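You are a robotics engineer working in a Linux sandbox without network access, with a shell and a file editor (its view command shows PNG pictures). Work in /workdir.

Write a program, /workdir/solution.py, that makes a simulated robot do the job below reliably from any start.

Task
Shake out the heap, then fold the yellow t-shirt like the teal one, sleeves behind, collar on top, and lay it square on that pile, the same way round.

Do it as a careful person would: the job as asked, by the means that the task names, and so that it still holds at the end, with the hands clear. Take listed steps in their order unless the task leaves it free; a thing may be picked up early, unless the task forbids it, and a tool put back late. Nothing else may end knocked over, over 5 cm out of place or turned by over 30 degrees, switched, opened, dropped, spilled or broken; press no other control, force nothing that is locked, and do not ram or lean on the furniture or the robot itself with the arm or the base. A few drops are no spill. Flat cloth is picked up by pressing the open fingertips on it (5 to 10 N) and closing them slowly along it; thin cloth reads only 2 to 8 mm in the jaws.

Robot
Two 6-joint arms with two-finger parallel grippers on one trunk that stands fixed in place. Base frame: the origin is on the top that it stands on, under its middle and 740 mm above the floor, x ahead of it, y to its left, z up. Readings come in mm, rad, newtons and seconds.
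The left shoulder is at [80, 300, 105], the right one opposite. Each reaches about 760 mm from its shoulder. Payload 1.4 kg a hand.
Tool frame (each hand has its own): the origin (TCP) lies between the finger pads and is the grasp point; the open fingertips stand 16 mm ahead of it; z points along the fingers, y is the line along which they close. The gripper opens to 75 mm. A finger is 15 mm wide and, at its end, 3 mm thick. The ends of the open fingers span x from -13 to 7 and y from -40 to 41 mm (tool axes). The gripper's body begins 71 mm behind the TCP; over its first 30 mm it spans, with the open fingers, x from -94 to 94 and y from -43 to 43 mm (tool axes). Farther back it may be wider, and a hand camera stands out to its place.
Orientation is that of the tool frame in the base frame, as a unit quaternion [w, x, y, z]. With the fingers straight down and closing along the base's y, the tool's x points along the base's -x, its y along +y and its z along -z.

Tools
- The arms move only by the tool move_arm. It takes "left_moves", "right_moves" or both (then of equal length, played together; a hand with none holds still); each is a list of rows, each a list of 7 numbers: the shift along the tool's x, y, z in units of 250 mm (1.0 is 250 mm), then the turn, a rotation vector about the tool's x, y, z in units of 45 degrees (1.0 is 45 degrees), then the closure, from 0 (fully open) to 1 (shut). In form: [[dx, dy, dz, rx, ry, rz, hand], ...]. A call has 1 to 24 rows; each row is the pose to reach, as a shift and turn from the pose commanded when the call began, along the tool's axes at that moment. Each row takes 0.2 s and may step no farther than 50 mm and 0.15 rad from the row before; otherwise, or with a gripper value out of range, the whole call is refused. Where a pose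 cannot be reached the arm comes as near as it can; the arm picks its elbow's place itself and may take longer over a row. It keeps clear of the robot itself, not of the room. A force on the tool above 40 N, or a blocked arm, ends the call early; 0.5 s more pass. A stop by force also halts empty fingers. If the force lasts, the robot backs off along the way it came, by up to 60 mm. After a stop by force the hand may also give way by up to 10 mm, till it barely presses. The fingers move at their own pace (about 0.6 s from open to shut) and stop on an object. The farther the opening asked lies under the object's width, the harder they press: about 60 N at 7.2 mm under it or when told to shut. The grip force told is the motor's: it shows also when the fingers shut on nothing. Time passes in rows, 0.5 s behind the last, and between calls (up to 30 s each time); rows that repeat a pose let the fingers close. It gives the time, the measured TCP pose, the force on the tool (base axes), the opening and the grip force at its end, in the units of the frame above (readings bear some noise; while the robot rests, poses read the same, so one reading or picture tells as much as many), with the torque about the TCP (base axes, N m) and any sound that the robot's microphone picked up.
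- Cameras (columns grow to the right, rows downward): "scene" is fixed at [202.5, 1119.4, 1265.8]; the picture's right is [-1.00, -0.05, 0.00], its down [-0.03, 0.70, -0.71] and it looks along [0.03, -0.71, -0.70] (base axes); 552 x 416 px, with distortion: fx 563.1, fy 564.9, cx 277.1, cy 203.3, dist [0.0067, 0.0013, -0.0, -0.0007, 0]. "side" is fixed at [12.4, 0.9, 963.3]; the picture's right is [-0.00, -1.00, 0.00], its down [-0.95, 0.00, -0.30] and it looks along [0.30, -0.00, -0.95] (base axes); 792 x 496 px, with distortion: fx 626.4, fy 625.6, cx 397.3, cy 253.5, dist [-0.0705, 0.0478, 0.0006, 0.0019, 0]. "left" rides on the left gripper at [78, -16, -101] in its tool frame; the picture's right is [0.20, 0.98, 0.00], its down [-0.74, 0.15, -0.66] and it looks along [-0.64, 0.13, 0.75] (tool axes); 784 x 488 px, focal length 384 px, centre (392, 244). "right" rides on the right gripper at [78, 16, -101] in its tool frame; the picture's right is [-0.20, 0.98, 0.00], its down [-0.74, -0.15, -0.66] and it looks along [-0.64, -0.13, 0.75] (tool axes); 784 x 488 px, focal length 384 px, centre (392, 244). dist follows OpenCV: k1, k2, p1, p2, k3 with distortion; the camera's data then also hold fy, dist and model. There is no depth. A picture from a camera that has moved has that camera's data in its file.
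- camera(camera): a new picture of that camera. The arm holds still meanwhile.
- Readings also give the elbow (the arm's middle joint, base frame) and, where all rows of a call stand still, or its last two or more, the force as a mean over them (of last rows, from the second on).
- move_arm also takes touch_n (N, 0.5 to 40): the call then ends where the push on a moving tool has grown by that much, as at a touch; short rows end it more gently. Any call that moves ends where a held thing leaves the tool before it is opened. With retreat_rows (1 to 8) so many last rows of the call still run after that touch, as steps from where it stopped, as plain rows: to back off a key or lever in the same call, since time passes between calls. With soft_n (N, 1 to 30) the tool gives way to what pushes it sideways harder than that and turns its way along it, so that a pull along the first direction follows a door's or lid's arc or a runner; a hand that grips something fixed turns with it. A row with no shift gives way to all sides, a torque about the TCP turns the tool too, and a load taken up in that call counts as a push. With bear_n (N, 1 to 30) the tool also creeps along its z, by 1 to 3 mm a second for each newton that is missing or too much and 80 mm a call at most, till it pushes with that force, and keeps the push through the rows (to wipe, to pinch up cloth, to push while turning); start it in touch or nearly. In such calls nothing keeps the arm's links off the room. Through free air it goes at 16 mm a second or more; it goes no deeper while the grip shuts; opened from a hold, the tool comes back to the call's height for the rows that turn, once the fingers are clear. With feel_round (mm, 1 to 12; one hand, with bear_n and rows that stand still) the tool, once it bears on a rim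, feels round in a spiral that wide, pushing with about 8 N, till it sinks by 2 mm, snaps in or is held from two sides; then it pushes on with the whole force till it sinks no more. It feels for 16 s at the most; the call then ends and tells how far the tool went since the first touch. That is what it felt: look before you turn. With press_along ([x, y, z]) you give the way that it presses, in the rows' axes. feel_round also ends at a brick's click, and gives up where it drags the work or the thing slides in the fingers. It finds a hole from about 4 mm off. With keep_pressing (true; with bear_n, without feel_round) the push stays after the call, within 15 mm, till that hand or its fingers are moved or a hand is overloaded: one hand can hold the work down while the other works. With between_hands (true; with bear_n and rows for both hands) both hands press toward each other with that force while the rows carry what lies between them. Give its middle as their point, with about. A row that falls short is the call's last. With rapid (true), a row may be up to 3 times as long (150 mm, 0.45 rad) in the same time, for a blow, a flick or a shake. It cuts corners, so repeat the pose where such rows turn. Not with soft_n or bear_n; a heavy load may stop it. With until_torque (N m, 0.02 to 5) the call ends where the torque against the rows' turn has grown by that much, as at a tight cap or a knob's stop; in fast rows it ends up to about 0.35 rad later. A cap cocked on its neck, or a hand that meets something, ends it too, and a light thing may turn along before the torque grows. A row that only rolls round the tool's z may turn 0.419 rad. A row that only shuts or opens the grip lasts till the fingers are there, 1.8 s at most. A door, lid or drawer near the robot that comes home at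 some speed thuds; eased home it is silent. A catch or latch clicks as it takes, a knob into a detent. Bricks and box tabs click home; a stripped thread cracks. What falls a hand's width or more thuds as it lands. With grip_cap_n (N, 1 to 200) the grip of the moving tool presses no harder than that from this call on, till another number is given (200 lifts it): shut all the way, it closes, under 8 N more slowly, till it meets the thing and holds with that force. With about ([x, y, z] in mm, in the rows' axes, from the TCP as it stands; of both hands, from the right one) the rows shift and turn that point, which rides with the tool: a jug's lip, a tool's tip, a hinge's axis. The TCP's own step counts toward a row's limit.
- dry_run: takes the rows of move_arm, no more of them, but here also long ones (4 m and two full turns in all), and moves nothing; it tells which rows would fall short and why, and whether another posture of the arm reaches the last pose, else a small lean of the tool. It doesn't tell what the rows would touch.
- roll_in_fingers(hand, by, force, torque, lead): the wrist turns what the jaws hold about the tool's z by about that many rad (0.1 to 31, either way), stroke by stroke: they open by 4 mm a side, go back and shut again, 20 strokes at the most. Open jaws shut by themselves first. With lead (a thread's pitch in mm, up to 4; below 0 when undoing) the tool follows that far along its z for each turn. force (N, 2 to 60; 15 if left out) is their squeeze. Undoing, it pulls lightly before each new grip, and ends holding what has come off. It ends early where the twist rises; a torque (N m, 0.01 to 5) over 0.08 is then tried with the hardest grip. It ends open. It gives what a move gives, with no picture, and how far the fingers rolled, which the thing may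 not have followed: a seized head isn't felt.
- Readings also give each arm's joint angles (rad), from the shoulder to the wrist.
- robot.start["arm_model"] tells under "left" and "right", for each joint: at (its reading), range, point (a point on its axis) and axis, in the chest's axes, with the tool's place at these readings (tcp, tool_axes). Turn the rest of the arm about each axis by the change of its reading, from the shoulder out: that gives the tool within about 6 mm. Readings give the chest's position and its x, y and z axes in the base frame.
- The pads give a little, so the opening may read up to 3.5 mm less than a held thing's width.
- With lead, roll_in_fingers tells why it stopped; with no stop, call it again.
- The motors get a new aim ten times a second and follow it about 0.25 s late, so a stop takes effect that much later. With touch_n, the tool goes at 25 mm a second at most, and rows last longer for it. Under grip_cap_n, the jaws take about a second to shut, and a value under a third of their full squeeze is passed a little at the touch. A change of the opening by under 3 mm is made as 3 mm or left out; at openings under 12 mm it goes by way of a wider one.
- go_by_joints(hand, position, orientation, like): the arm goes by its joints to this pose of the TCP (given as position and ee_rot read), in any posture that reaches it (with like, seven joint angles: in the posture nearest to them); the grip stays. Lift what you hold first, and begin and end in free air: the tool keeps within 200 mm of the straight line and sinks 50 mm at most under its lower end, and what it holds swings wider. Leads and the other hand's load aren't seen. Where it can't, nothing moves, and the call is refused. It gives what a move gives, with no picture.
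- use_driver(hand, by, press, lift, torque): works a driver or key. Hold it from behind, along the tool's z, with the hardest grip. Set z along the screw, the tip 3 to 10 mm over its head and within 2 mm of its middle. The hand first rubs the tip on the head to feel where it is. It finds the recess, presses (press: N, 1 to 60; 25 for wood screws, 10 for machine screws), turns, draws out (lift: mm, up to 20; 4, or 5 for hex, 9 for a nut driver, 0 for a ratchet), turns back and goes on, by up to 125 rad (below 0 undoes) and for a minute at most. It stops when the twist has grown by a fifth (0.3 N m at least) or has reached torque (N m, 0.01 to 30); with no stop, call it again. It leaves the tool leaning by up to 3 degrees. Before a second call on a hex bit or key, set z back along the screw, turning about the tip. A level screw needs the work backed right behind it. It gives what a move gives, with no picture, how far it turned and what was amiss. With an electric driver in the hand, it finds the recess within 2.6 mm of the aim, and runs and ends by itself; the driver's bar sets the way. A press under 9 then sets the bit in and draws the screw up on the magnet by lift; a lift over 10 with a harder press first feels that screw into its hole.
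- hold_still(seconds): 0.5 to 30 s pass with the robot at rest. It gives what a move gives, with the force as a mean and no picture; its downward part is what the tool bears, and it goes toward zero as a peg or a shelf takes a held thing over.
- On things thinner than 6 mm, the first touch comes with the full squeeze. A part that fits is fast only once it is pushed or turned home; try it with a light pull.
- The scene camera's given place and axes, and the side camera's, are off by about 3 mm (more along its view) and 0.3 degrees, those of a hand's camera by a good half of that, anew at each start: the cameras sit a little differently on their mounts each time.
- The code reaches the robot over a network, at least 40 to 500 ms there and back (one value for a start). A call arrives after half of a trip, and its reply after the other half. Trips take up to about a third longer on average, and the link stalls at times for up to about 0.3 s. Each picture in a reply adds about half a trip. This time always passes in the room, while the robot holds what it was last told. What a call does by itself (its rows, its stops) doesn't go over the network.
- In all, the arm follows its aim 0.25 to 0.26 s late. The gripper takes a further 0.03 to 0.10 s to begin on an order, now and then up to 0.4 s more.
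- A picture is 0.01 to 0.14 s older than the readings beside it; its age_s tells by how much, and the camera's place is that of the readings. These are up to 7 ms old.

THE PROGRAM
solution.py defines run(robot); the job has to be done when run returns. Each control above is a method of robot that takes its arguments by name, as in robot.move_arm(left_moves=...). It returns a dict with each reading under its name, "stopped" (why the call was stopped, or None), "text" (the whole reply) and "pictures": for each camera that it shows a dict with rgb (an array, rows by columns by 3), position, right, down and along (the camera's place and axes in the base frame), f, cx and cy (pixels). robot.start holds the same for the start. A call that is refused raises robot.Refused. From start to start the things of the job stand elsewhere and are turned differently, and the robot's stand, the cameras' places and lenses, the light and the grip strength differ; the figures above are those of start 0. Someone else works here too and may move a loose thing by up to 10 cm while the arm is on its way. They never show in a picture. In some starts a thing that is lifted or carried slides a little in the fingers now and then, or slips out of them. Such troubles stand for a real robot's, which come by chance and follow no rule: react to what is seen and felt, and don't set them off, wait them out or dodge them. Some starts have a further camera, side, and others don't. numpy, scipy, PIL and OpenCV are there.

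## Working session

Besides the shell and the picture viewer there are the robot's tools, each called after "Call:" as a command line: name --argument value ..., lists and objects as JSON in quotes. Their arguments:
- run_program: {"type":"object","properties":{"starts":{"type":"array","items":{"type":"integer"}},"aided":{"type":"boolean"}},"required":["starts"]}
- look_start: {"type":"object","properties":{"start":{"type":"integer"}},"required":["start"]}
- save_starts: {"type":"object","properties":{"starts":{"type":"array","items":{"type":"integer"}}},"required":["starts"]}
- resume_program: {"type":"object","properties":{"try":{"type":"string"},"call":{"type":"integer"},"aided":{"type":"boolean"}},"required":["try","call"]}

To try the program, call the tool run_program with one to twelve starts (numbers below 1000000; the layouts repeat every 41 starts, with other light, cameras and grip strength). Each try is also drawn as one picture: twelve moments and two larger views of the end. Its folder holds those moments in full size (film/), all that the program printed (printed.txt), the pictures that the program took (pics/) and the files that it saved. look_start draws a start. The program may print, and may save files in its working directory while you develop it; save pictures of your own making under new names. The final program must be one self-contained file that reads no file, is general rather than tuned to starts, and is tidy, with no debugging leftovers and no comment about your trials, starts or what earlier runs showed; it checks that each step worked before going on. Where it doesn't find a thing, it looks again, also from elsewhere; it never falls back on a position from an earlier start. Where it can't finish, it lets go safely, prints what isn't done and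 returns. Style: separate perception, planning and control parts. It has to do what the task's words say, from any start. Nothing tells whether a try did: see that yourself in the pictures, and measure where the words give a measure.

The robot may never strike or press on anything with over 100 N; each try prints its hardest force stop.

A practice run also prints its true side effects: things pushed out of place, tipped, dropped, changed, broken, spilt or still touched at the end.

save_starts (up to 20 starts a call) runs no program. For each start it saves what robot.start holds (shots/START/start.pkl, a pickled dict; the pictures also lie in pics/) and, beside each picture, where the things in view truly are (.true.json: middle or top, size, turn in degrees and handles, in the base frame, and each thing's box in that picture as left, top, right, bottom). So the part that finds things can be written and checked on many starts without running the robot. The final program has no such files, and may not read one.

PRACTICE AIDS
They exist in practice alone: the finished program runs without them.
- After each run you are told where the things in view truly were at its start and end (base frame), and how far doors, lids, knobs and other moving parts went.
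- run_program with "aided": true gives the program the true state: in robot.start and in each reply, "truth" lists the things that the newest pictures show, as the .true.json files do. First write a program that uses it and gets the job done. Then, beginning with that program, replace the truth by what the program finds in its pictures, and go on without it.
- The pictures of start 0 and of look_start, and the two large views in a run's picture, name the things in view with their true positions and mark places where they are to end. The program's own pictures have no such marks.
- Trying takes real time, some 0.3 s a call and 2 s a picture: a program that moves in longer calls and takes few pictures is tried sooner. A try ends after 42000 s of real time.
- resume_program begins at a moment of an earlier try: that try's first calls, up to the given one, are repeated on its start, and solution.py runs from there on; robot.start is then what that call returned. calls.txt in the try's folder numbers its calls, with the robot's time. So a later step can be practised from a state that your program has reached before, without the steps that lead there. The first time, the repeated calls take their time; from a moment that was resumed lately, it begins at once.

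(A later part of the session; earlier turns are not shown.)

```bash
cd /workdir && cat src/40_control.py; cat dev/mk.sh dev/v4.py dev/p2.py dev/s1.py
```

```text
# ----------------------------------------------------------------------------------------------
# Control: moves
# ----------------------------------------------------------------------------------------------

class Line:
    """A move of the TCP, straight or swinging round the arm's foot; the tool turns as the joints would take it."""

    def __init__(self, arm, start, goal, swing=False):
        self.arm, self.start, self.swing = arm, start, swing
        self.first, reached, _ = arm.nearest(start)
        self.last, self.goal, _ = arm.nearest(goal)
        self.offset = turn_between(reached.axes, start.axes)
        self.length = np.linalg.norm(self.goal.position - start.position)
        self.turn = np.linalg.norm(turn_between(start.axes, self.goal.axes))

    def at(self, part):
        if part >= 1:
            return self.goal
        ends, weights = (self.start.position, self.goal.position), (1 - part, part)
        position = np.dot(weights, ends)
        if self.swing:
            distance = np.dot(weights, [self.arm.distance(end) for end in ends])
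            bearing = np.dot(weights, [self.arm.bearing(end) for end in ends])
            position[:2] = self.arm.foot + distance * direction(bearing)
        joints = np.dot(weights, (self.first, self.last))
        wanted = Pose(position, self.arm.forward(joints)[1], np.dot(weights, (self.start.grip, self.goal.grip)))
        pose = self.arm.nearest(wanted, joints)[1]
        return replace(pose, axes=turned(pose.axes, (1 - part) * self.offset))


class Body:
    """Both arms: turns paths in the base frame into rows.

    `models` are the arms as the robot reckons them, and `aims` their commanded poses; `arms` are the true ones.
    """

    ROWS_A_CALL = 24

    def __init__(self, robot):
        self.robot = robot
        self.reading = robot.start
        chest = np.array(robot.start["chest position"])
        self.models = {hand: Arm(robot.start["arm_model"][hand], chest) for hand in HANDS}
        self.arms = dict(self.models)
        self.aims, self.exact = {}, {}
        for hand in HANDS:
            self._take_measured_pose(hand)

    def pose(self, hand):
        """Where the hand has truly been sent."""
        return self.models[hand].pose_for(self.arms[hand], self.aims[hand])

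    def joints(self, hand):
        return np.array(self.reading[hand + "_joint angles"])[Arm.JOINTS]

    def height(self, hand):
        """How high the TCP truly is."""
        turn, shift = self.models[hand].motion_to(self.arms[hand], self.joints(hand))
        return (turn @ self.reading[hand + "_position"] + shift)[2]

    def gap(self, hand):
        return self.reading[hand + "_finger_gap"]

    def holds(self, hand):
        return self.aims[hand].grip == SHUT and self.gap(hand) > 0.6

    def picture(self, camera):
        """A hand's picture comes with the camera's true place; that of the low scene camera, with the arms' places."""
        picture = self.robot.camera(camera=camera)["pictures"][camera]
        if camera in HANDS:
            return camera_moved(picture, *self.models[camera].motion_to(self.arms[camera], self.joints(camera)))
        if camera == "scene":
            return dict(picture, arms=np.vstack([self.arms[hand].spine(self.joints(hand)) for hand in HANDS]))
        return picture

    def _take_measured_pose(self, hand):
        w, x, y, z = self.reading[hand + "_ee_rot"]
        grip = SHUT if self.reading[hand + "_finger_force"] > 8 else grip_for(self.gap(hand))
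        axes = Rotation.from_quat([x, y, z, w]).as_matrix()
        self.aims[hand], self.exact[hand] = Pose(np.array(self.reading[hand + "_position"]), axes, grip), False

    def jump(self, hand, pose):
        """Go through free air by the joints; this also makes the commanded pose known exactly."""
        joints, aim, _ = self.models[hand].nearest(self.arms[hand].pose_for(self.models[hand], pose))
        x, y, z, w = Rotation.from_matrix(aim.axes).as_quat()
        self.reading = self.robot.go_by_joints(
            hand=hand, position=aim.position.tolist(), orientation=[w, x, y, z],
            like=np.insert(joints, 2, 0.0).tolist())
        if self.reading["stopped"]:
            self._take_measured_pose(hand)
        else:
            self.aims[hand], self.exact[hand] = replace(aim, grip=self.aims[hand].grip), True

    def move(self, waypoints):
        """Go through the waypoints. Returns False if the move ended early."""
        for rapid, group in groupby(waypoints, key=lambda waypoint: waypoint.rapid):
            rows = self._rows(list(group), rapid)
            while rows:
                count = self._rows_in_call(rows)
                if not self._play(rows[:count], rapid):
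                    return False
                rows = rows[count:]
        return True

    def _rows(self, waypoints, rapid):
        hands = [hand for hand in HANDS if any(hand in waypoint.poses for waypoint in waypoints)]
        longest, widest = (148.0, 0.42) if rapid else (49.0, 0.14)
        rows, now = [], dict(self.aims)
        for waypoint in waypoints:
            goals = {h: self.arms[h].pose_for(self.models[h], pose) for h, pose in waypoint.poses.items()}
            lines = {h: Line(self.models[h], now[h], goals.get(h, now[h]), waypoint.swing) for h in hands}
            length = max(line.length for line in lines.values())
            count = int(np.ceil(max(waypoint.rows or length / waypoint.step, length / longest,
                                    max(line.turn for line in lines.values()) / widest, 1)))
            while True:
                part = [{h: line.at((k + 1) / count) for h, line in lines.items()} for k in range(count)]
                excess = max(max(np.linalg.norm(turn_between(a[h].axes, b[h].axes)) / widest,
                                 np.linalg.norm(a[h].position - b[h].position) / longest)
                             for a, b in zip([now] + part, part) for h in hands)
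                if excess <= 1:
                    break
                if count > 100:
                    raise GiveUp("an arm finds no smooth way to its next place")
                count = max(count + 1, int(count * min(excess, 2.0)))
            rows += part
            now.update(part[-1])
        return rows

    def _rows_in_call(self, rows):
        """A call takes a limited number of rows, and well under half a turn in all."""
        for count, row in enumerate(rows[:self.ROWS_A_CALL]):
            if any(np.linalg.norm(turn_between(self.aims[h].axes, pose.axes)) > 2.0 for h, pose in row.items()):
                return count
        return self.ROWS_A_CALL

    def _moves(self, rows):
        moves = {}
        for hand in rows[0]:
            start = self.aims[hand]
            moves[hand + "_moves"] = [
                np.r_[start.axes.T @ (row[hand].position - start.position) / 250.0,
                      start.axes.T @ turn_between(start.axes, row[hand].axes) / (np.pi / 4),
                      np.clip(row[hand].grip, OPEN, SHUT)].tolist() for row in rows]
        return moves

    def _play(self, rows, rapid):
        self.reading = self.robot.move_arm(**self._moves(rows), **({"rapid": True} if rapid else {}))
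        if self.reading["stopped"] or "out of reach" in self.reading["text"]:
            for hand in rows[0]:
                self._take_measured_pose(hand)
            return False
        self.aims.update(rows[-1])
        return all(np.linalg.norm(self.reading[h + "_position"] - aim.position) < 50 for h, aim in rows[-1].items())


# ----------------------------------------------------------------------------------------------
# Control: handling cloth
# ----------------------------------------------------------------------------------------------

class Hands:
    """Carries out plans: goes there, pinches, follows the path and lets go."""

    def __init__(self, body):
        self.body = body
        self.lifts = dict.fromkeys(HANDS, 0.0)

    def _resting(self, hand):
        pose = Pose(np.array([190.0, SIDE[hand] * 540.0, 230.0]), tool_axes(SIDE[hand] * deg(62), deg(30)))
        return replace(pose, grip=self.body.aims[hand].grip)

    def park(self):
        """Take both arms out of the view onto the middle of the table."""
        poses = {hand: self._resting(hand) for hand in HANDS}
        self.body.move([Waypoint(poses, swing=True)])
        for hand in HANDS:
            if not self.body.exact[hand]:
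                self.body.jump(hand, poses[hand])

    def uncover_pile(self):
        """Swing the left arm over the middle of the table, out of the view onto the pile."""
        pose = Pose(np.array([215.0, -110.0, 200.0]), tool_axes(deg(-69), deg(35)), self.body.aims["left"].grip)
        self.body.move([Waypoint({"right": self._resting("right")}, swing=True), Waypoint({"left": pose}, swing=True)])

    def survey(self, hand, poses):
        """The joints' readings and the picture of a hand's own camera at each of these poses."""
        views = []
        for pose in poses:
            self.body.move([Waypoint({hand: pose}, swing=True), Waypoint({hand: pose}, rows=2)])
            views.append((self.body.joints(hand), self.body.picture(hand)))
        return views

    def hover(self, plan):
        """Bring the open hands above their grasps."""
        grip = grip_for(plan.bite)
        way = [replace(w, poses={h: replace(pose, grip=grip) for h, pose in w.poses.items()}) for w in plan.approach]
        above = {h: replace(grasp.pose.moved([0, 0, plan.hover]), grip=grip) for h, grasp in plan.grasps.items()}
        return self.body.move(way + [Waypoint(above, swing=not way)])

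    def feel(self, poses):
        """Lower the fingertips till they press on a surface, and note how much higher than planned it reads."""
        depths = {h: -5.0 - self.body.arms[h].pressing_depth(pose.position) for h, pose in poses.items()}
        if not self.body.move([Waypoint(poses, rows=3).raised(dict.fromkeys(poses, 24.0)),
                               Waypoint(poses, rows=5).raised(depths)]):
            return False
        self.lifts.update({h: min(self.body.height(h) - pose.position[2], 15.0) for h, pose in poses.items()})
        return True

    def pinch(self, plan):
        """Pinch the cloth; a hand that gets too little of it tries again, harder and farther in."""
        empty = list(plan.grasps)
        for attempt in range(3):
            touch, way = self._pinch_way(plan, empty, attempt)
            if not (self.feel(touch) and self.move(way)):
                return False
            empty = [hand for hand in plan.grasps if self.body.gap(hand) < plan.least_gap]
            if not empty:
                return True
        return False

    def _pinch_way(self, plan, hands, attempt):
        """Where the open fingertips touch, and how they press on the cloth, close slowly and lift a little."""
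        def at(closed, drawn, height=0.0, press=1.0 + 0.3 * attempt):
            gap, poses = plan.bite * (1 - closed), {}
            for hand in hands:
                pose, inward = plan.grasps[hand].pose, plan.grasps[hand].inward
                depth = press * self.body.arms[hand].pressing_depth(pose.position) - height
                shift = at_height((7.0 * attempt + drawn * plan.draw) * inward, fingertip_drop(pose.axes, gap) - depth)
                poses[hand] = replace(pose.moved(shift), grip=grip_for(gap))
            return poses

        closing = [at(0, 0.15, -2), at(0.3, 0.45), at(0.6, 0.8, -2), at(1, 1), at(1, 1)]
        lifting = [at(1, 1, height) for height in (3, 7, 25)]
        return at(0, 0, press=0.0), [Waypoint(poses) for poses in closing + lifting]

    def move(self, way):
        """Go along a way whose heights count from the surface that was last felt."""
        return self.body.move([waypoint.raised(self.lifts) for waypoint in way])

    def move_or_rise(self, way):
        """Go along a way that leaves the hands clear; if it ends early, they open and rise instead."""
        done = self.move(way)
        if not done:
            self.rise([hand for hand in HANDS if any(hand in waypoint.poses for waypoint in way)])
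        return done

    def follow(self, path):
        """Go along a path; tells whether its hands still hold the cloth at the end."""
        return self.move(path) and all(self.body.holds(hand) for hand in path[-1].poses)

    def stroke(self, stroke):
        """Feel for the surface, go the stroke's way and rise."""
        hand, touch, up = stroke.hand, stroke.touch, [0, 0, 115 if stroke.glides else 80]
        if (self.body.move([Waypoint({hand: touch.moved(up)}, swing=True)])
                and self.feel({hand: touch}) and self.move(stroke.approach)):
            if stroke.glides:
                self._glide(stroke)
            else:
                self.move(stroke.way)
        self.body.move([Waypoint({hand: self.body.pose(hand).moved(up)})])

    def _glide(self, stroke):
        """Push and draw back. What the soft arm is too high or low at one waypoint is made up for at the next.

        Fingertips that creep up the pile's side would leave its lower shirt behind, so the push ends there.
        """
        hand, extra = stroke.hand, 0.0
        for count, waypoint in enumerate(stroke.way):
            if not self.move([waypoint.raised({hand: extra})]):
                return
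            height = self.body.height(hand) - self.lifts[hand]
            extra = np.clip(extra + 0.5 * (waypoint.poses[hand].position[2] - height), -10.0, 10.0)
            if count > 2 and height - stroke.touch.position[2] > 0.4 * PILE_HEIGHT:
                break
        back = unit(stroke.way[count - 1].poses[hand].position - waypoint.poses[hand].position)
        self.body.move([Waypoint({hand: self.body.pose(hand).moved(28.0 * back + [0, 0, 4])}, step=22.0)])

    def put_back(self, grasps):
        """Take what is still held back to where it lay, and let go."""
        held = {h: replace(grasps[h].pose.moved([0, 0, 40]), grip=SHUT) for h in grasps if self.body.holds(h)}
        self.rise([hand for hand in grasps if hand not in held])
        if held:
            self.body.move([Waypoint(held)])
            self.let_go({hand: -24.0 * grasps[hand].inward for hand in held})

    def let_go(self, away):
        """Open a little and draw the fingers off the cloth, each hand by its shift; then open and rise."""
        def at(part, height, rows, extra=0.0):
            return Waypoint({h: replace(start[h].moved(at_height(part * np.asarray(shift), height)),
                                        grip=grip_for(gaps[h] + extra)) for h, shift in away.items()}, rows=rows)

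        start, gaps = {h: self.body.pose(h) for h in away}, {h: self.body.gap(h) + 13.0 for h in away}
        if not self.body.move([at(0.1, 0, 1), at(0.2, 0, 1), at(1, 4, 3), at(1, 30, 1, 8), at(1, 75, 1, 16)]):
            self.rise(away)

    def rise(self, hands):
        """Open and go straight up."""
        for height in (4.0, 70.0) if hands else ():
            self.body.move([Waypoint({h: replace(self.body.pose(h).moved([0, 0, height]), grip=grip_for(45.0))
                                      for h in hands}, rows=3)])
#!/bin/bash
cd /workdir; cat src/*.py dev/hook.py "$@" > solution.py; python3 -m py_compile solution.py; date
def _final(job):
    if job.home is not None:
        a=job.body.arms['left']; q=np.minimum(job.pile.middle,(400,520)); job.hands.survey('left',[a.stance(at_height(q,165.0),a.bearing(q),OPEN)]); log('TRUE',_teal(job)); job.hands.park()
_do=Job.do
def _d(job):
    try: _do(job)
    except Exception: log(traceback.format_exc()); raise
    _final(job)
Job.do=_d
_wrap(Stacking,'press',lambda s,o,p: log('PLAN press'))
_wrap(Cloth,'hem',lambda s,h: h and log('HEM',h.at(Cut.HEM_CORNER),h.at(Cut.HEM_CORNER,-1)))
_wrap(Job,'look_beyond',lambda s,c,o: c is o or log('BEYOND',len(o.cut) if o.found else 'none','->',len(c.cut) if c.found else 'none'))
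_wrap(Job,'look',lambda s,c,*a: keep(f'look_{s.body.robot.n:04d}',np.where(c.seen[...,None],c.rgb,c.rgb//3)))
_wrap(Cloth,'lies_neatly_on',lambda s,ok,p: log('NEAT',ok))
_i3=Job.__init__
def _init3(self,robot):
    _i3(self,robot); self.cameras=self.cameras if START in (38,5,41024) else ['scene']
Job.__init__=_init3
Job.ATTEMPTS,Job.SPREADING_STEPS=1,10
```

```bash
cd /workdir && cat src/30_plans.py
```

```text
# ----------------------------------------------------------------------------------------------
# Planning: what the hands do with the cloth
# ----------------------------------------------------------------------------------------------

@dataclass
class Plan:
    """Pinch with jaws that open by `bite`, follow the path, and draw off by the shifts in `away`.

    While the jaws close, the hands move into the cloth by `draw`; half the bite keeps the inner finger still.
    """

    name: str
    grasps: dict
    path: list
    away: dict
    bite: float = 44.0
    draw: float = 0.0
    least_gap: float = 1.0
    hover: float = 120.0
    approach: list = field(default_factory=list)
    retreat: list = field(default_factory=list)


def arc(start, end, part, end_height, rise):
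    """A point on the bow along which the fingertips fold an edge over."""
    angle, way = np.pi * part, np.subtract(end, start)
    height = 10.0 + part * (end_height - 10.0) + rise * np.linalg.norm(way) / 2 * np.sin(angle)
    return at_height(start + way * (1 - np.cos(angle)) / 2, height)


def on_table(pose):
    """A grasp's pose has its TCP at the height of the surface."""
    return replace(pose, position=at_height(pose.position, 0.0))


def table_views(side):
    """Poses with the wrist turned in different ways, from which a hand's camera sees much of the bare table."""
    return [Pose.of_tips((x, y, 150.0), tool_axes(side * deg(yaw), deg(lean), side * deg(toward)), 0.5)
            for x, y, yaw, lean, toward in ((175.0, side * 65.0, -102, 28, -90), (165.0, side * -110.0, 0, 30, -90),
                                            (400.0, 65.0 + side * 45.0, 50, 35, -30),
                                            (300.0, 120.0 + side * 75.0, -102, 28, -90))]


def pile_views():
    """Poses from which the left hand's camera sees, part by part, the left half of the table."""
    return [Pose(np.array([x, y, z]), tool_axes(deg(yaw), deg(40), deg(toward)))
            for x, y, z, yaw, toward in ((356.0, 248.0, 340.0, 90, -10), (296.0, 342.0, 280.0, 110, -20),
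                                         (320.0, 450.0, 340.0, 130, 0), (163.0, 582.0, 340.0, -30, 100))]


def view_of(arms, place):
    """The hand whose camera can best see a place on the table, and its pose for that."""
    hand = min(HANDS, key=lambda h: abs(arms[h].distance(place) - 430.0))
    arm, bearing = arms[hand], arms[hand].bearing(place)
    above = at_height(arm.foot + max(arm.distance(place) - 150.0, 175.0) * direction(bearing), 230.0)
    return hand, arm.stance(above, bearing, OPEN, least_lean=20.0)


class Spreading:
    """Plans that take the shirt from any state toward lying flat, face down, its collar away from the robot."""

    HEM_PLACE = np.array([138.0, -8.0])

    def __init__(self, arms):
        self.arms = arms

    def drag(self, cloth, corner):
        """Lift the shirt by one corner so that it drops open, and draw it out toward the left."""
        inward = cloth.inward(corner)
        point = corner + 15.0 * inward
        hand = "right" if point[1] < 40 else "left"
        start, end = {"right": ((450.0, -340.0), (320.0, 120.0)), "left": ((330.0, -250.0), (320.0, 120.0))}[hand]
        arm, turn = self.arms[hand], wrap(-2 * heading(left_of(inward))) / 2
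        grasp = arm.grasp(point, inward, [(end, turn)])
        if grasp is None:
            return None

        def at(place, height, part):
            place = at_height(place, height)
            return Waypoint({hand: arm.stance(place, grasp.yaw + part * (grasp.ideal_yaw + turn - grasp.yaw))})

        along = np.subtract(end, start)
        path = [at((point + start) / 2, 250, 0), at(start, 490, 0.2), at(start + 0.12 * along, 380, 0.3),
                at(start + 0.7 * along, 90, 0.8), at(end, 28, 1)]
        return Plan("drag", {hand: grasp}, path, {hand: 28.0 * unit(along)}, bite=38.0)

    def take_off(self, cloth, pile):
        """Lift the shirt off the pile, high enough to trail nowhere, and put it down on the free side of the table."""
        arm = self.arms["left"]
        depth = Map.read(ndimage.distance_transform_edt(cloth.mask), cloth.points) * Map.CELL
        beyond, off_middle = pile.distances(cloth.points), np.linalg.norm(cloth.points - cloth.points.mean(0), axis=1)
        best = np.argmax(np.minimum(depth, 40.0) - 100.0 * (np.abs(beyond) < 35.0) - 0.05 * off_middle)
        point = cloth.points[best]
        grasp = arm.grasp(point, direction(arm.bearing(point) + np.pi / 2), floor=PILE_HEIGHT * (beyond[best] < 0))
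        if grasp is None:
            return None
        places = [at_height(point, 150.0), (390.0, 200.0, 420.0), (350.0, -150.0, 400.0), (330.0, -170.0, 70.0)]
        path = [Waypoint({"left": arm.stance(place, arm.bearing(place))}) for place in places]
        return Plan("take off", {"left": grasp}, path, {"left": (0.0, 0.0)}, bite=50.0)

    def by_ends(self, cloth, ends):
        """Shake the shirt by two ends, such as the sleeves."""
        left, right = sorted(ends, key=lambda point: -point[1])
        if unit(left - right)[1] < 0.4:
            return None
        width = min(np.linalg.norm(left - right) - 38.0, 435.0)
        inward = {"left": cloth.inward(left), "right": cloth.inward(right)}
        return self._hang("ends", {"left": left, "right": right}, inward, width, 350.0, (192.0, -38.0), shake=True)

    def by_hem(self, cloth, placing):
        """Hang the shirt by the corners of its hem, which are shared out so that the arms don't cross."""
        def nearer_right(side):
            corner = placing.at(Cut.HEM_CORNER, side)
            return self.arms["left"].distance(corner) - self.arms["right"].distance(corner)

        corners, inward = {}, {}
        for hand, side in zip(HANDS, sorted((1, -1), key=nearer_right)):
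            inward[hand] = unit(placing.up - side * placing.across)
            corners[hand] = cloth.outermost(placing.at(Cut.HEM_CORNER, side), -inward[hand], 30.0)
        return self._hang("hem", corners, inward, 296.0, Cut.LENGTH, self.HEM_PLACE + [24.0, 0.0], shake=False)

    def _hang(self, name, corners, inward, width, length, end, shake):
        """Lift the shirt taut between the hands, take it out over the table's edge and draw it back to `end`."""
        points = {hand: corners[hand] + 14.0 * inward[hand] for hand in HANDS}
        middle, between = (points["left"] + points["right"]) / 2, points["left"] - points["right"]
        skew, turns_over = heading(-left_of(between)), (inward["left"] + inward["right"]) @ left_of(between) > 0
        grasps, yaws = {}, {}
        for hand, side in SIDE.items():
            slant, y = wrap(2 * (heading(inward[hand]) - skew)) / 2, end[1] + side * width / 2
            turns = np.array([0.0, -slant if turns_over else slant]) - skew - slant
            later = [((450.0, y), turns[0]), ((end[0], y), turns[1])]
            grasps[hand] = self.arms[hand].grasp(points[hand], inward[hand], later)
            if grasps[hand] is None:
                return None
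            yaws[hand] = grasps[hand].ideal_yaw + turns

        def at(x, z, part=0.0, apart=width, y=end[1], askew=0.0, level=False, **pace):
            poses = {}
            for hand, side in SIDE.items():
                place = at_height([x, y] + side * apart / 2 * left_of(direction(askew)), z)
                yaw = np.dot((1 - part, part), yaws[hand]) + askew
                poses[hand] = self.arms[hand].stance(place, yaw, least_lean=88.0 * level)
            return Waypoint(poses, **pace)

        top, first_x = length + 35.0, np.clip(middle[0] - 80.0, 300.0, 400.0)
        slack = min(width, np.linalg.norm(between)) - 10
        path = [at(first_x, 260, apart=slack), at(420, top, level=True)]
        if abs(skew) > deg(50):
            path.insert(0, at(middle[0], 160, apart=slack, y=(middle[1] + end[1]) / 2, askew=skew / 2))
        if shake:
            path += [at(420 + x, top + z, level=True, rows=1, rapid=True)
                     for x, z in ((50, -60), (-50, 20), (50, -60), (-50, 20), (0, 0))]
        beyond = TABLE_END + 45.0
        path += [at(beyond, top - 30), at(beyond, 170), at(480, 80, 0.3), at(300, 45, 0.7), at(end[0], 26, 1)]
        away = {hand: (0.0, side * 24.0) if shake else (-20.0, side * 16.0) for hand, side in SIDE.items()}
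        return Plan(name, grasps, path, away, bite=42.0)


class Folding:
    """Plans that fold the flat shirt, which lies face down with its collar away from the robot."""

    SHOULDER_FOLD, HEM_FOLD = 86.0, 79.0
    FETCH_PLACE = np.array([185.0, -50.0])

    def __init__(self, arms):
        self.arms = arms

    @staticmethod
    def _mirrored(placing, side, point, fold_line, slack):
        """Where a point of the cloth comes to lie when that side is folded in."""
        outward = side * placing.across
        return point - (2 * ((point - placing.origin) @ outward - fold_line) - slack) * outward

    def side(self, cloth, placing, side):
        """Two plans that fold one side in, or none.

        The other side's arm reaches over to the hem's corner and lifts it out of the way of this side's arm,
        which takes the sleeve. Then both turn the edge over together.
        """
        own, other = HANDS[::side]
        corner, corner_at = self._corner(other, cloth, placing, side)
        sleeve, sleeve_at = self._sleeve(own, cloth, placing, side)
        if sleeve is None:
            return []
        away = -30.0 * side * placing.across
        waiting = Pose(np.array([200.0, -side * 50.0, 130.0]), tool_axes(side * deg(20), deg(15), side * deg(70)), 0.5)
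        beside = self.arms[own].stance(at_height(sleeve.pose.position[:2] - 3 * away, 130.0), 0.0, 0.5)
        lift = [Waypoint({other: corner_at(part)}) for part in (0.15, 0.3)]
        path = [Waypoint({other: corner_at(max(part, 0.3)), own: sleeve_at(part)}) for part in np.linspace(0.1, 1, 10)]
        return [Plan("corner", {other: corner}, lift, {}, bite=40.0, draw=20.0, hover=70.0,
                     approach=[Waypoint({other: waiting}, swing=True)]),
                Plan("sleeve", {own: sleeve}, path, {own: away, other: away}, bite=46.0, draw=23.0, hover=70.0,
                     approach=[Waypoint({own: beside}, swing=True)], retreat=[Waypoint({other: waiting, own: beside})])]

    def _corner(self, hand, cloth, placing, side):
        """The grasp across the side seam at the hem, and the poses of its fold, in which the hand tips over."""
        outward = side * placing.across
        corner = cloth.outermost(placing.at(Cut.HEM_CORNER, side), outward - placing.up, 30.0)
        start = cloth.edge(corner + 22.0 * placing.up, -outward) - 26.0 * outward
        end = self._mirrored(placing, side, start, self.HEM_FOLD, 14.0)

        def leaning(tips, lean):
            return Pose.of_tips(tips, tool_axes(heading(placing.up), deg(lean), heading(outward)))

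        def at(part):
            return leaning(arc(start, end, part, 19.0, 0.8), np.interp(part, (0.0, 0.3, 1.0), (0.0, 26.0, 40.0)))

        touch = at_height(start + 20.0 * outward, 8.0)
        pose = self.arms[hand].first_reached(leaning(touch, lean) for lean in range(-8, 12))
        return Grasp(on_table(pose), -outward), at

    def _sleeve(self, hand, cloth, placing, side):
        """The grasp at the sleeve's top edge, and the poses of its fold, in which the hand turns with that edge."""
        arm, inward, turn = self.arms[hand], direction(heading(placing.up) - side * deg(125)), side * deg(65)
        start = self._sleeve_edge(cloth, placing, side) + 36.0 * inward
        end = self._mirrored(placing, side, start, self.SHOULDER_FOLD, 16.0)
        grasp = arm.grasp(start - 23.0 * inward, inward, [(end, turn)], deg(8))

        def at(part):
            return arm.stance(arc(start, end, part, 18.0, 0.8) + [0, 0, TIP_AHEAD], grasp.yaw + part * turn)

        return grasp, at

    @staticmethod
    def _sleeve_edge(cloth, placing, side):
        """A point of the top edge, as far out as the sleeve lies spread."""
        shoulder, cuff = placing.at(Cut.SHOULDER, side), placing.at(Cut.CUFF_TOP, side)
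        along = unit(cuff - shoulder)
        inward = side * left_of(along)
        spread = [far for far in (30.0, 45.0, 60.0, 75.0) if cloth.covers(shoulder + (far + 8) * along + 14 * inward)]
        return cloth.edge(shoulder + max(spread, default=0.0) * along, inward)

    def half(self, cloth, strip, line):
        """Fold the near edge over a line that lies so far from it, holding it taut by both ends."""
        starts, plan = edge_plan("half", self.arms, cloth, strip, 34.0, 1.0)
        span = (starts["left"] - starts["right"]) @ strip.across + 8.0

        def at(hand, part):
            end = strip.at(2 * line - 34.0 - strip.length / 2, SIDE[hand] * span / 2)
            place = arc(starts[hand], end, part, 28.0, 0.7)
            place[:2] += strip.across * ((end - place[:2]) @ strip.across) * min(4 * part, 1.0)
            return self.arms[hand].abreast(SIDE[hand], place, strip.up)

        path = [Waypoint({hand: at(hand, part) for hand in HANDS}) for part in np.linspace(0.0, 1.0, 15)[1:]]
        return replace(plan, path=path, away={hand: 34.0 * strip.up for hand in HANDS},
                       retreat=[apart(self.arms, strip, strip.length / 2 - 80.0)])

    def fetch(self, packet):
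        """Draw the folded shirt by its closed end off the table's edge and out of the pile's way."""
        arm, bite, tab = self.arms["right"], 46.0, 30.0
        start = packet.at(tab - packet.length / 2)
        grasp = arm.grasp(start - bite / 2 * packet.up, packet.up, tilt=deg(12))
        if grasp is None:
            return None
        end, yaw = self.FETCH_PLACE + tab * AHEAD, grasp.ideal_yaw - heading(packet.up)
        path = [Waypoint({"right": arm.stance(at_height(place, height), yaw)}, step=30.0)
                for place, height in ((end + 80.0 * AHEAD, 32.0), (end, 26.0))]
        return Plan("fetch", {"right": grasp}, path, {"right": -30.0 * AHEAD}, bite, draw=bite / 2, least_gap=2.0,
                    hover=80.0)


def apart(arms, box, along):
    """Both hands abreast and well apart, above a place on a box's middle line."""
    return Waypoint({hand: arms[hand].abreast(side, at_height(box.at(along, side * 115.0), 115.0), box.up, grip=0.5)
                     for hand, side in SIDE.items()}, swing=True)


def edge_plan(name, arms, cloth, box, tab, least_gap):
    """The beginning of a plan that takes a box's near edge by both ends; gives also the points that are held."""
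    bite, starts, grasps = tab + 13.0, {}, {}
    for hand, side in SIDE.items():
        near = cloth.edge(box.at(-box.length / 2, side * (box.width / 2 - 30.0)), box.up)
        rim = cloth.edge(near + 24.0 * box.up + side * 30.0 * box.across, -side * box.across)
        starts[hand] = rim + (tab - 24.0) * box.up - side * 18.0 * box.across
        pose = arms[hand].abreast(side, at_height(starts[hand] - bite / 2 * box.up, 0.0), box.up)
        grasps[hand] = Grasp(on_table(pose), box.up)
    return starts, Plan(name, grasps, [], {}, bite, draw=bite / 2, least_gap=least_gap, hover=80.0,
                        approach=[apart(arms, box, 60.0 - box.length / 2)])


class Stacking:
    """The moves that lift the folded shirt by its closed end and lay it on the pile, turned face up."""

    TAB, NEAREST_HANG = 34.0, 243.0
    LANDING_SHIFT, LANDING_TURN = 4.0, deg(2.5)
    DESCENT = (0.2, 38, 0.8), (0.6, 38, 0.45), (0.8, 38, 0.27), (1.0, 22, 0.22), (1.0, 0, 0.13)

    def __init__(self, arms):
        self.arms = arms

    def lay(self, cloth, packet, pile):
        """Lift the packet till it hangs free, and draw it over the pile's near edge so that it comes to lie taut."""
        starts, plan = edge_plan("lay", self.arms, cloth, packet, self.TAB, 2.0)
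        across = {hand: (starts[hand] - packet.middle) @ packet.across + 3.0 * SIDE[hand] for hand in HANDS}
        length, collar = packet.length - self.TAB, packet.length / 2 - 3.0
        aim = replace(pile, middle=pile.at(0, -self.LANDING_SHIFT), up=direction(heading(pile.up) - self.LANDING_TURN))

        def held(middle, up, height, gap=0.0, **pace):
            places = {hand: at_height(middle + across[hand] * left_of(up), height) for hand in HANDS}
            return Waypoint({hand: self.arms[hand].abreast(SIDE[hand], places[hand], up, grip_for(gap))
                             for hand in HANDS}, **pace)

        def over(along, height, **pace):
            """The hands so far beyond where the collar is to lie, and so high above the pile."""
            return held(aim.at(collar - along), -aim.up, PILE_HEIGHT + height, **pace)

        clear, before = length + 58.0, np.clip(self.NEAREST_HANG - aim.at(collar)[0], -34.0, 0.0)
        path = [held(packet.at(self.TAB - packet.length / 2 + along), packet.up, height, step=30.0)
                for along, height in ((15.0, 60.0), (60.0, 0.8 * length), (60.0, PILE_HEIGHT + clear))]
        path += [over(before + 8.0, clear, step=30.0),
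                 over(before, length + 30.0, rows=4), over(before, length, rows=2)]
        path += [over(part * length - short, height * length, step=20.0) for part, short, height in self.DESCENT]
        release = [over(length + along, height, gap=gap, rows=rows)
                   for along, height, gap, rows in ((4, 25, 20, 2), (12, 30, 28, 1), (54, 30, 28, 4), (58, 90, 28, 3))]
        return replace(plan, path=path, retreat=release)

    def press(self, pile):
        """Open fingertips press the top down, place by place, so that the folds lie flat."""
        def at(along, across, height, **pace):
            place = at_height(pile.at(along, across), PILE_HEIGHT + TIP_AHEAD + height)
            return Waypoint({"left": self.arms["left"].stance(place, heading(-pile.up), grip_for(60.0))}, **pace)

        presses = [at(along, across, height, rows=2) for along, across, height in
                   product((50.0, 20.0, -10.0, -40.0, -70.0), (-20.0, 20.0), (56.0, 4.0, 4.0, 56.0))]
        return [at(50.0, 0.0, 100.0, swing=True), *presses, at(-70.0, 0.0, 100.0)]

    def pat(self, pile):
        """Shut fingers push in, from both sides, what has spread beyond the pile."""
        def at(along, beyond, height, **pace):
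            places = {hand: pile.at(along, -side * (pile.width / 2 + beyond)) for hand, side in SIDE.items()}
            return Waypoint({hand: self.arms[hand].stance(at_height(place, height), heading(-pile.up))
                             for hand, place in places.items()}, **pace)

        low = PILE_HEIGHT + TIP_AHEAD - 10.0
        pats = [at(along, beyond, low, rows=rows)
                for along in (85.0, 55.0, 25.0) for beyond, rows in ((40.0, 2), (0.0, 3), (0.0, 2), (40.0, 1))]
        return [at(85.0, 40.0, 140.0, swing=True), at(85.0, 40.0, low, rows=4), *pats, at(25.0, 40.0, 140.0)]


@dataclass
class Stroke:
    """A hand feels for a surface at the pose `touch`, goes its way, and should leave the pile at `place`.

    A stroke that glides has to keep its height above that surface; any other presses on it.
    Where the way begins elsewhere, the hand gets there by `approach`.
    """

    hand: str
    touch: Pose
    way: list
    place: Box
    glides: bool = False
    approach: list = field(default_factory=list)


class Shifting:
    """Strokes of open fingertips that bring the pile within both hands' reach, and back again."""

    WIDEST_SLANT, TIGHTEST_BEND, GYRATION = deg(28), 110.0, 80.0
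    SHORTEST_PUSH, LONGEST_PUSH = 14.0, 140.0
    LAG, YIELD, BETWEEN_ARMS, FOOT_ROOM = 12.0, 0.7, 240.0, 80.0

    def __init__(self, arms):
        self.arms = arms

    @staticmethod
    def working_place(pile):
        """The nearest place where both hands can lay a shirt on the pile."""
        return replace(pile, middle=np.array([408.0, 160.0]), up=-AHEAD)

    def draw(self, pile, goal):
        """Press on the middle of the pile and take it along, in short steps so that its shirts stay together.

        The pile turns only while it slides, so a short way begins backward. The soft arm trails its command,
        so the stroke goes a little too far and comes back before the hand lifts.
        """
        arm = self.arms["left"]
        way, length = goal.middle - pile.middle, np.linalg.norm(goal.middle - pile.middle)
        turn = np.clip(wrap(heading(goal.up) - heading(pile.up)) / self.YIELD, -0.8, 0.8)
        back = max(120.0 * abs(turn) - length / 2, 0.0)

        def at(distance, part, depth=2.0):
            place = pile.middle + distance * unit(way)
            yaw = arm.bearing((pile.middle + goal.middle) / 2) + (part - 0.5) * turn
            return Pose(at_height(place, PILE_HEIGHT + TIP_AHEAD - depth * arm.pressing_depth(place)), tool_axes(yaw))

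        lag = self.LAG * (1 + 1.5 * max(unit(way) @ direction(arm.bearing(goal.middle)), 0.0))
        stops = [*np.arange(0.0, -back, -20.0), *np.arange(-back, length + lag, 20.0), length + lag, length]
        steps = [Waypoint({"left": at(stop, part)}, rows=rows)
                 for stop, part in zip(stops, np.linspace(0.0, 1.0, len(stops))) for rows in (1, 3)]
        return Stroke("left", at(0, 0, 0.0), steps + [Waypoint({"left": at(length, 1, -1.0)}, rows=3)], goal)

    def push(self, pile, goal):
        """The next push toward the goal, or None. Pushes go against the pile's faces and leave its top alone.

        From the side the pile goes as a cart does, along an arc. By what that arc would pass the goal, the pile is
        first pushed in from ahead. Between the arms it has to stay square, and is taken along at a slant instead.
        """
        way, turn = goal.middle - pile.middle, wrap(heading(goal.up) - heading(pile.up))
        inward, onward = way @ pile.up, way @ -pile.across
        sense, distance = np.copysign(1.0, onward), max(abs(onward), 1.0)
        turn = np.clip(2 * sense * np.arctan2(inward, distance), turn - deg(8), turn + deg(8))
        turn = np.clip(turn, -distance / self.TIGHTEST_BEND, distance / self.TIGHTEST_BEND)
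        miss = inward - onward * np.tan(turn / 2)
        if pile.middle[1] < self.BETWEEN_ARMS:
            length = self.BETWEEN_ARMS + 45.0 - pile.middle[1]
            slant = np.clip(np.arctan2(miss, length) / self.YIELD, -self.WIDEST_SLANT, self.WIDEST_SLANT)
            return self._push(pile, -pile.across, length, wrap(np.pi - heading(pile.up)) + slant / 4, slant)
        foot, part = self.arms["left"].foot, min(self.LONGEST_PUSH / distance, 1.0)
        clear = [far for far in np.arange(miss, 0.0, -5.0) if pile.distances(foot - far * pile.up) > self.FOOT_ROOM]
        slant = sense * np.clip(np.arctan2(miss, distance), -deg(8), deg(8))
        return (self._push(pile, pile.up, max(clear, default=0.0), from_ahead=True)
                or self._push(pile, -sense * pile.across, part * distance / np.cos(turn / 2), part * turn, slant))

    def _push(self, pile, inward, length, turn=0.0, slant=0.0, from_ahead=False):
        """A push by the hand that gets farthest with it. From ahead the wrist can hardly lean, from the side it can."""
        if length < self.SHORTEST_PUSH:
            return None
        depth = pile.length / 2 + pile.overhang if from_ahead else pile.width / 2
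        leans = (8, 0, -4, -7, -10, -13) if from_ahead else (32, 38, 26, 44, 20)
        places, touches = self._course(pile, inward, depth - 0.7 * self.LAG, length, turn, slant)
        runs = [(hand, self._run(self.arms[hand], touches, sign, lean))
                for lean, hand, sign in product(deg(leans), HANDS, (-1, 1))]
        hand, poses = max(runs, key=lambda run: len(run[1]))
        if len(poses) < 4:
            return None
        stretching = max(inward @ direction(self.arms[hand].bearing(poses[0].position)), 0.0)
        run_up, height = (13.0, 7.0) if from_ahead else np.array([9.0, 6.0]) - 3.0 * stretching
        steps = [Waypoint({hand: pose.moved([0, 0, run_up if count < 2 else height])}, step=22.0)
                 for count, pose in enumerate(poses)]
        stroke = Stroke(hand, poses[0], steps, places[len(poses) - 1], glides=True)
        return self._feeling_aside(stroke, pile) if from_ahead else stroke

    def _feeling_aside(self, stroke, pile):
        """Ahead of the pile the table may have ended, so it is felt to one side, with the arm in the same posture."""
        hand, arm = stroke.hand, self.arms[stroke.hand]
        touch = max((arm.swung(stroke.touch, bearing) for bearing in deg([35, -35])),
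                    key=lambda pose: pile.distances(pose.position[:2]))
        approach = [Waypoint({hand: pose.moved([0, 0, 115])}, swing=True) for pose in (touch, stroke.touch)]
        return replace(stroke, touch=touch, approach=approach)

    def _course(self, pile, inward, depth, length, turn, slant):
        """The pile's places during a push, and for each where the fingertips touch and how they face."""
        aside = np.clip(-(self.GYRATION ** 2 * turn / length + depth * np.sin(slant)) / np.cos(slant), -44.0, 44.0)
        places = [pile, pile]
        touches = [(pile.middle - (depth + before) * inward + aside * left_of(inward), inward) for before in (36, 22)]
        for part in np.linspace(0.0, 1.0, 2 + int(length / 30.0)):
            facing = direction(heading(inward) + part * turn)
            middle = pile.middle + part * length * direction(heading(inward) + slant + part * turn / 2)
            places.append(replace(pile, middle=middle, up=direction(heading(pile.up) + part * turn)))
            touches.append((middle - depth * facing + aside * left_of(facing), facing))
        return places, touches

    @staticmethod
    def _run(arm, touches, sign, lean):
        """Leaning poses whose fingertips touch there side by side, as far as the arm gets with that side ahead."""
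        def pushing(touch, facing):
            axes = tool_axes(heading(sign * facing), lean, heading(facing))
            ahead = TIP_AHEAD * np.sin(lean) + 8.0 * np.cos(lean)
            return Pose(at_height(touch - ahead * facing, fingertip_drop(axes, FULL_GAP)), axes)

        return list(takewhile(arm.has_room, (pushing(*touch) for touch in touches)))
```

```bash
cd /workdir && grep -n "largest_part" src/*.py && cat dev/hook.py | head -120 && ls runs | tail -15 && for d in runs/077_*; do echo "== $d"; grep -E "NEAT|Not done|MOVED|lies folded|BEYOND" $d/printed.txt | tail -12; done
```

```text
src/10_vision.py:114:def largest_part(mask):
src/15_shirt.py:191:        self.mask = ndimage.binary_fill_holes(largest_part(ndimage.binary_opening(self.coloured, iterations=2)))

import os, time, json, pickle, sys, traceback
_LOG=open('log.txt','a')
def log(*a):
    print(*[np.round(x,1).tolist() if isinstance(x,np.ndarray) else (round(x,2) if isinstance(x,float) else x) for x in a],file=_LOG,flush=True)
START=int(''.join(c for c in os.getcwd().split('start')[-1].split('_')[0] if c.isdigit()) or 0)
class Spy:
    def __init__(s,r):
        s._r=r; s.start=r.start; s.Refused=r.Refused; s.n=0; s.truth=None; s.t0=time.time(); s._truth(r.start)
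    def _truth(s,out):
        for t in out.get('truth') or []:
            if 'yellow' in t['name']: s.truth=t
    def __getattr__(s,name):
        f=getattr(s._r,name)
        def g(**kw):
            t=time.time()
            try: out=f(**kw)
            except Exception as e:
                log('REFUSED',name,str(e)[:300]); raise
            s.n+=1; s._truth(out)
            if name=='camera':
                T=s.truth or {}
                log(f"#{s.n} t={out.get('time')} cam {kw['camera']} open={T.get('lies_open')} top={T.get('top_z')} own={T.get('own_corners')} neck={T.get('neck')}".replace('.0,',',').replace('.0]',']'))
            elif name!='dry_run':
                hs=[h for h in HANDS if h+'_moves' in kw or kw.get('hand')==h]
                log(f"#{s.n} t={out['time']} real {time.time()-t:.0f} {name} n={len(kw.get(hs[0]+'_moves',[])) if hs else 0}",*[f"| {h[0]} {np.round(out[h+'_position']).astype(int).tolist()} gap {out[h+'_finger_gap']}/{out[h+'_finger_force']:.0f} F {np.round(out[h+'_ft_force']).astype(int).tolist()}" for h in hs],out['stopped'] or '',*[l for l in out['text'].split('\n') if (':' not in l[:60] and not l.startswith('stopped') or 'sound' in l or 'short' in l) and 'joints allow' not in l])
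            return out
        return g
def keep(name,rgb): cv2.imwrite(name+'.png',np.ascontiguousarray(rgb[...,::-1]))
D=np.radians
def _wrap(cls,name,after):
    f=getattr(cls,name)
    def g(self,*a,**k):
        out=f(self,*a,**k); after(self,out,*a); return out
    setattr(cls,name,g)
def _box(b): return None if b is None else f"mid {np.round(b.middle).tolist()} up {np.degrees(heading(b.up)):.0f} L {b.length:.0f} W {b.width:.0f} over {b.overhang:.0f}"
_names={id(Cut.BODY):'BODY',id(Cut.RIGHT_SIDE):'RIGHT',id(Cut.TOP):'TOP',id(Cut.FOLDED):'FOLDED'}
_wrap(Matcher,'fit',lambda s,p,part,*a: log('fit',_names.get(id(part)),p.score,p.origin,round(np.degrees(heading(p.up)))))
def _widths(c,b):
    U=(c.rim.points-b.middle)@b.up/b.length+0.5; V=(c.rim.points-b.middle)@b.across
    return [int(np.ptp(V[abs(U-u)<0.04])) for u in (0.12,0.3,0.5,0.7,0.85) if (abs(U-u)<0.04).any()]
_wrap(Cloth,'box',lambda s,b,*a: log('box',_box(b),_widths(s,b)))
_wrap(Cloth,'folded_box',lambda s,b,*a: log('pile',_box(b)))
_wrap(Cloth,'has_moved',lambda s,m,*a: m and log('MOVED'))
_wrap(Hands,'hover',lambda s,ok,p: log('PLAN',p.name,ok,{h:(np.round(g.pose.position[:2]).tolist(),round(np.degrees(yaw_of(g.pose.axes))),round(np.degrees(np.arccos(min(1,-g.pose.axes[2,2]))))) for h,g in p.grasps.items()}))
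_wrap(Hands,'pinch',lambda s,ok,p,*a: log('pinch',ok,[s.body.gap(h) for h in p.grasps]))
_wrap(Hands,'follow',lambda s,ok,p,*a: log('follow',ok,[s.body.gap(h) for h in p[-1].poses]))
_look=Job.look
def _logged_look(self,*a):
    c=_look(self,*a); log('LOOK'); return c
Job.look=_logged_look
_run=run
def run(robot):
    try: _run(Spy(robot))
    except Exception: log(traceback.format_exc()); raise
_init=Job.__init__
def _init2(self,robot):
    _init(self,robot)
    if robot.start['time']: self.cameras=['side','scene']
Job.__init__=_init2
def _profile(c,p):
    U=(c.points-p.origin)@p.up; V=(c.points-p.origin)@p.across
    log('profile',p.origin,round(np.degrees(heading(p.up))),[(int(V[abs(U-u)<8].max()),int(V[abs(U-u)<8].min())) for u in (30,130,230,310,380) if (abs(U-u)<8).any()])
PICS=set(); _cur=[None]
_wrap(Hands,'hover',lambda s,ok,p: _cur.__setitem__(0,p.name))
_wrap(Hands,'feel',lambda s,ok,p: log('feel',ok,{h[0]:round(float(s.lifts[h]),1) for h in p}))
_wrap(Calibration,'_refined',lambda s,o,e,step: step==s.FINE and log('CAL',round(float(o[1]),2),np.round(np.r_[np.degrees(o[0][:6]),o[0][6:]],2).tolist(),'at',np.round(s.model.rest,3).tolist()))
def _pb(b): return (round(b.middle[0]),round(b.middle[1]),round(np.degrees(heading(-b.up))))
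def _teal(job):
    T=getattr(job.body.robot,'_last',[])
    return [(t['name'].split()[1],np.round(t['centre'][:2]).tolist(),round(t['yaw']-90)) for t in T if 'folded' in t['name']]
_t=Spy._truth
def _tr(s,out):
    _t(s,out)
    if out.get('truth'): s._last=out['truth']
Spy._truth=_tr
_wrap(Job,'look_left',lambda s,c,col,*a: (log('LOOK' if col is is_yellow else 'PILE'),log('TRUE',_teal(s))))
_wrap(Cloth,'strays_from',lambda s,o,p: (log('STRAYS',float(o),'pile',_pb(p),'edges',np.round(s.box(p.up).offsets(p)))))
for _n in ('draw','push'): _wrap(Shifting,_n,lambda s,w,p,g,_n=_n: log('STROKE',_n,'from',_pb(p),'to',w and (w.hand[0],)+_pb(w.place),'goal',_pb(g)))
_wrap(Stacking,'pat',lambda s,o,p: log('PLAN pat'))
_wrap(Job,'stack',lambda s,ok,*a: log('RES',ok))
_wrap(Job,'return_pile',lambda s,ok,*a: log('BACK',ok,_box(s.pile),_box(s.home)))

Box.offsets=lambda s,o: np.array([(s.middle-o.middle)@a+g*(u-t)/2 for g in (1,-1) for a,u,t in ((o.up,s.length,o.length),(o.across,s.width,o.width))])
076_start82
076_start887195
076_start954050
077_start1001
077_start26
077_start38
077_start41024
077_start5
077_start6
077_start654321
077_start77777
077_start8
077_start82
077_start887195
077_start954050
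== runs/077_start1001
Not done: the yellow t-shirt doesn't lie neatly on the pile (the attempts are used up).
== runs/077_start26
The yellow t-shirt lies folded on the pile.
== runs/077_start38
The yellow t-shirt lies folded on the pile.
== runs/077_start41024
The yellow t-shirt lies folded on the pile.
== runs/077_start5
The yellow t-shirt lies folded on the pile.
== runs/077_start6
The yellow t-shirt lies folded on the pile.
== runs/077_start654321
Not done: the yellow t-shirt is not shaken out (the shirt doesn't come to lie flat).
== runs/077_start77777
Not done: the yellow t-shirt doesn't lie neatly on the pile (the attempts are used up).
== runs/077_start8
The yellow t-shirt lies folded on the pile.
== runs/077_start82
Not done: the yellow t-shirt is not folded (the attempts are used up).
== runs/077_start887195
Not done: the yellow t-shirt is not folded (the attempts are used up).
== runs/077_start954050
Not done: the yellow t-shirt doesn't lie neatly on the pile (the attempts are used up).
```

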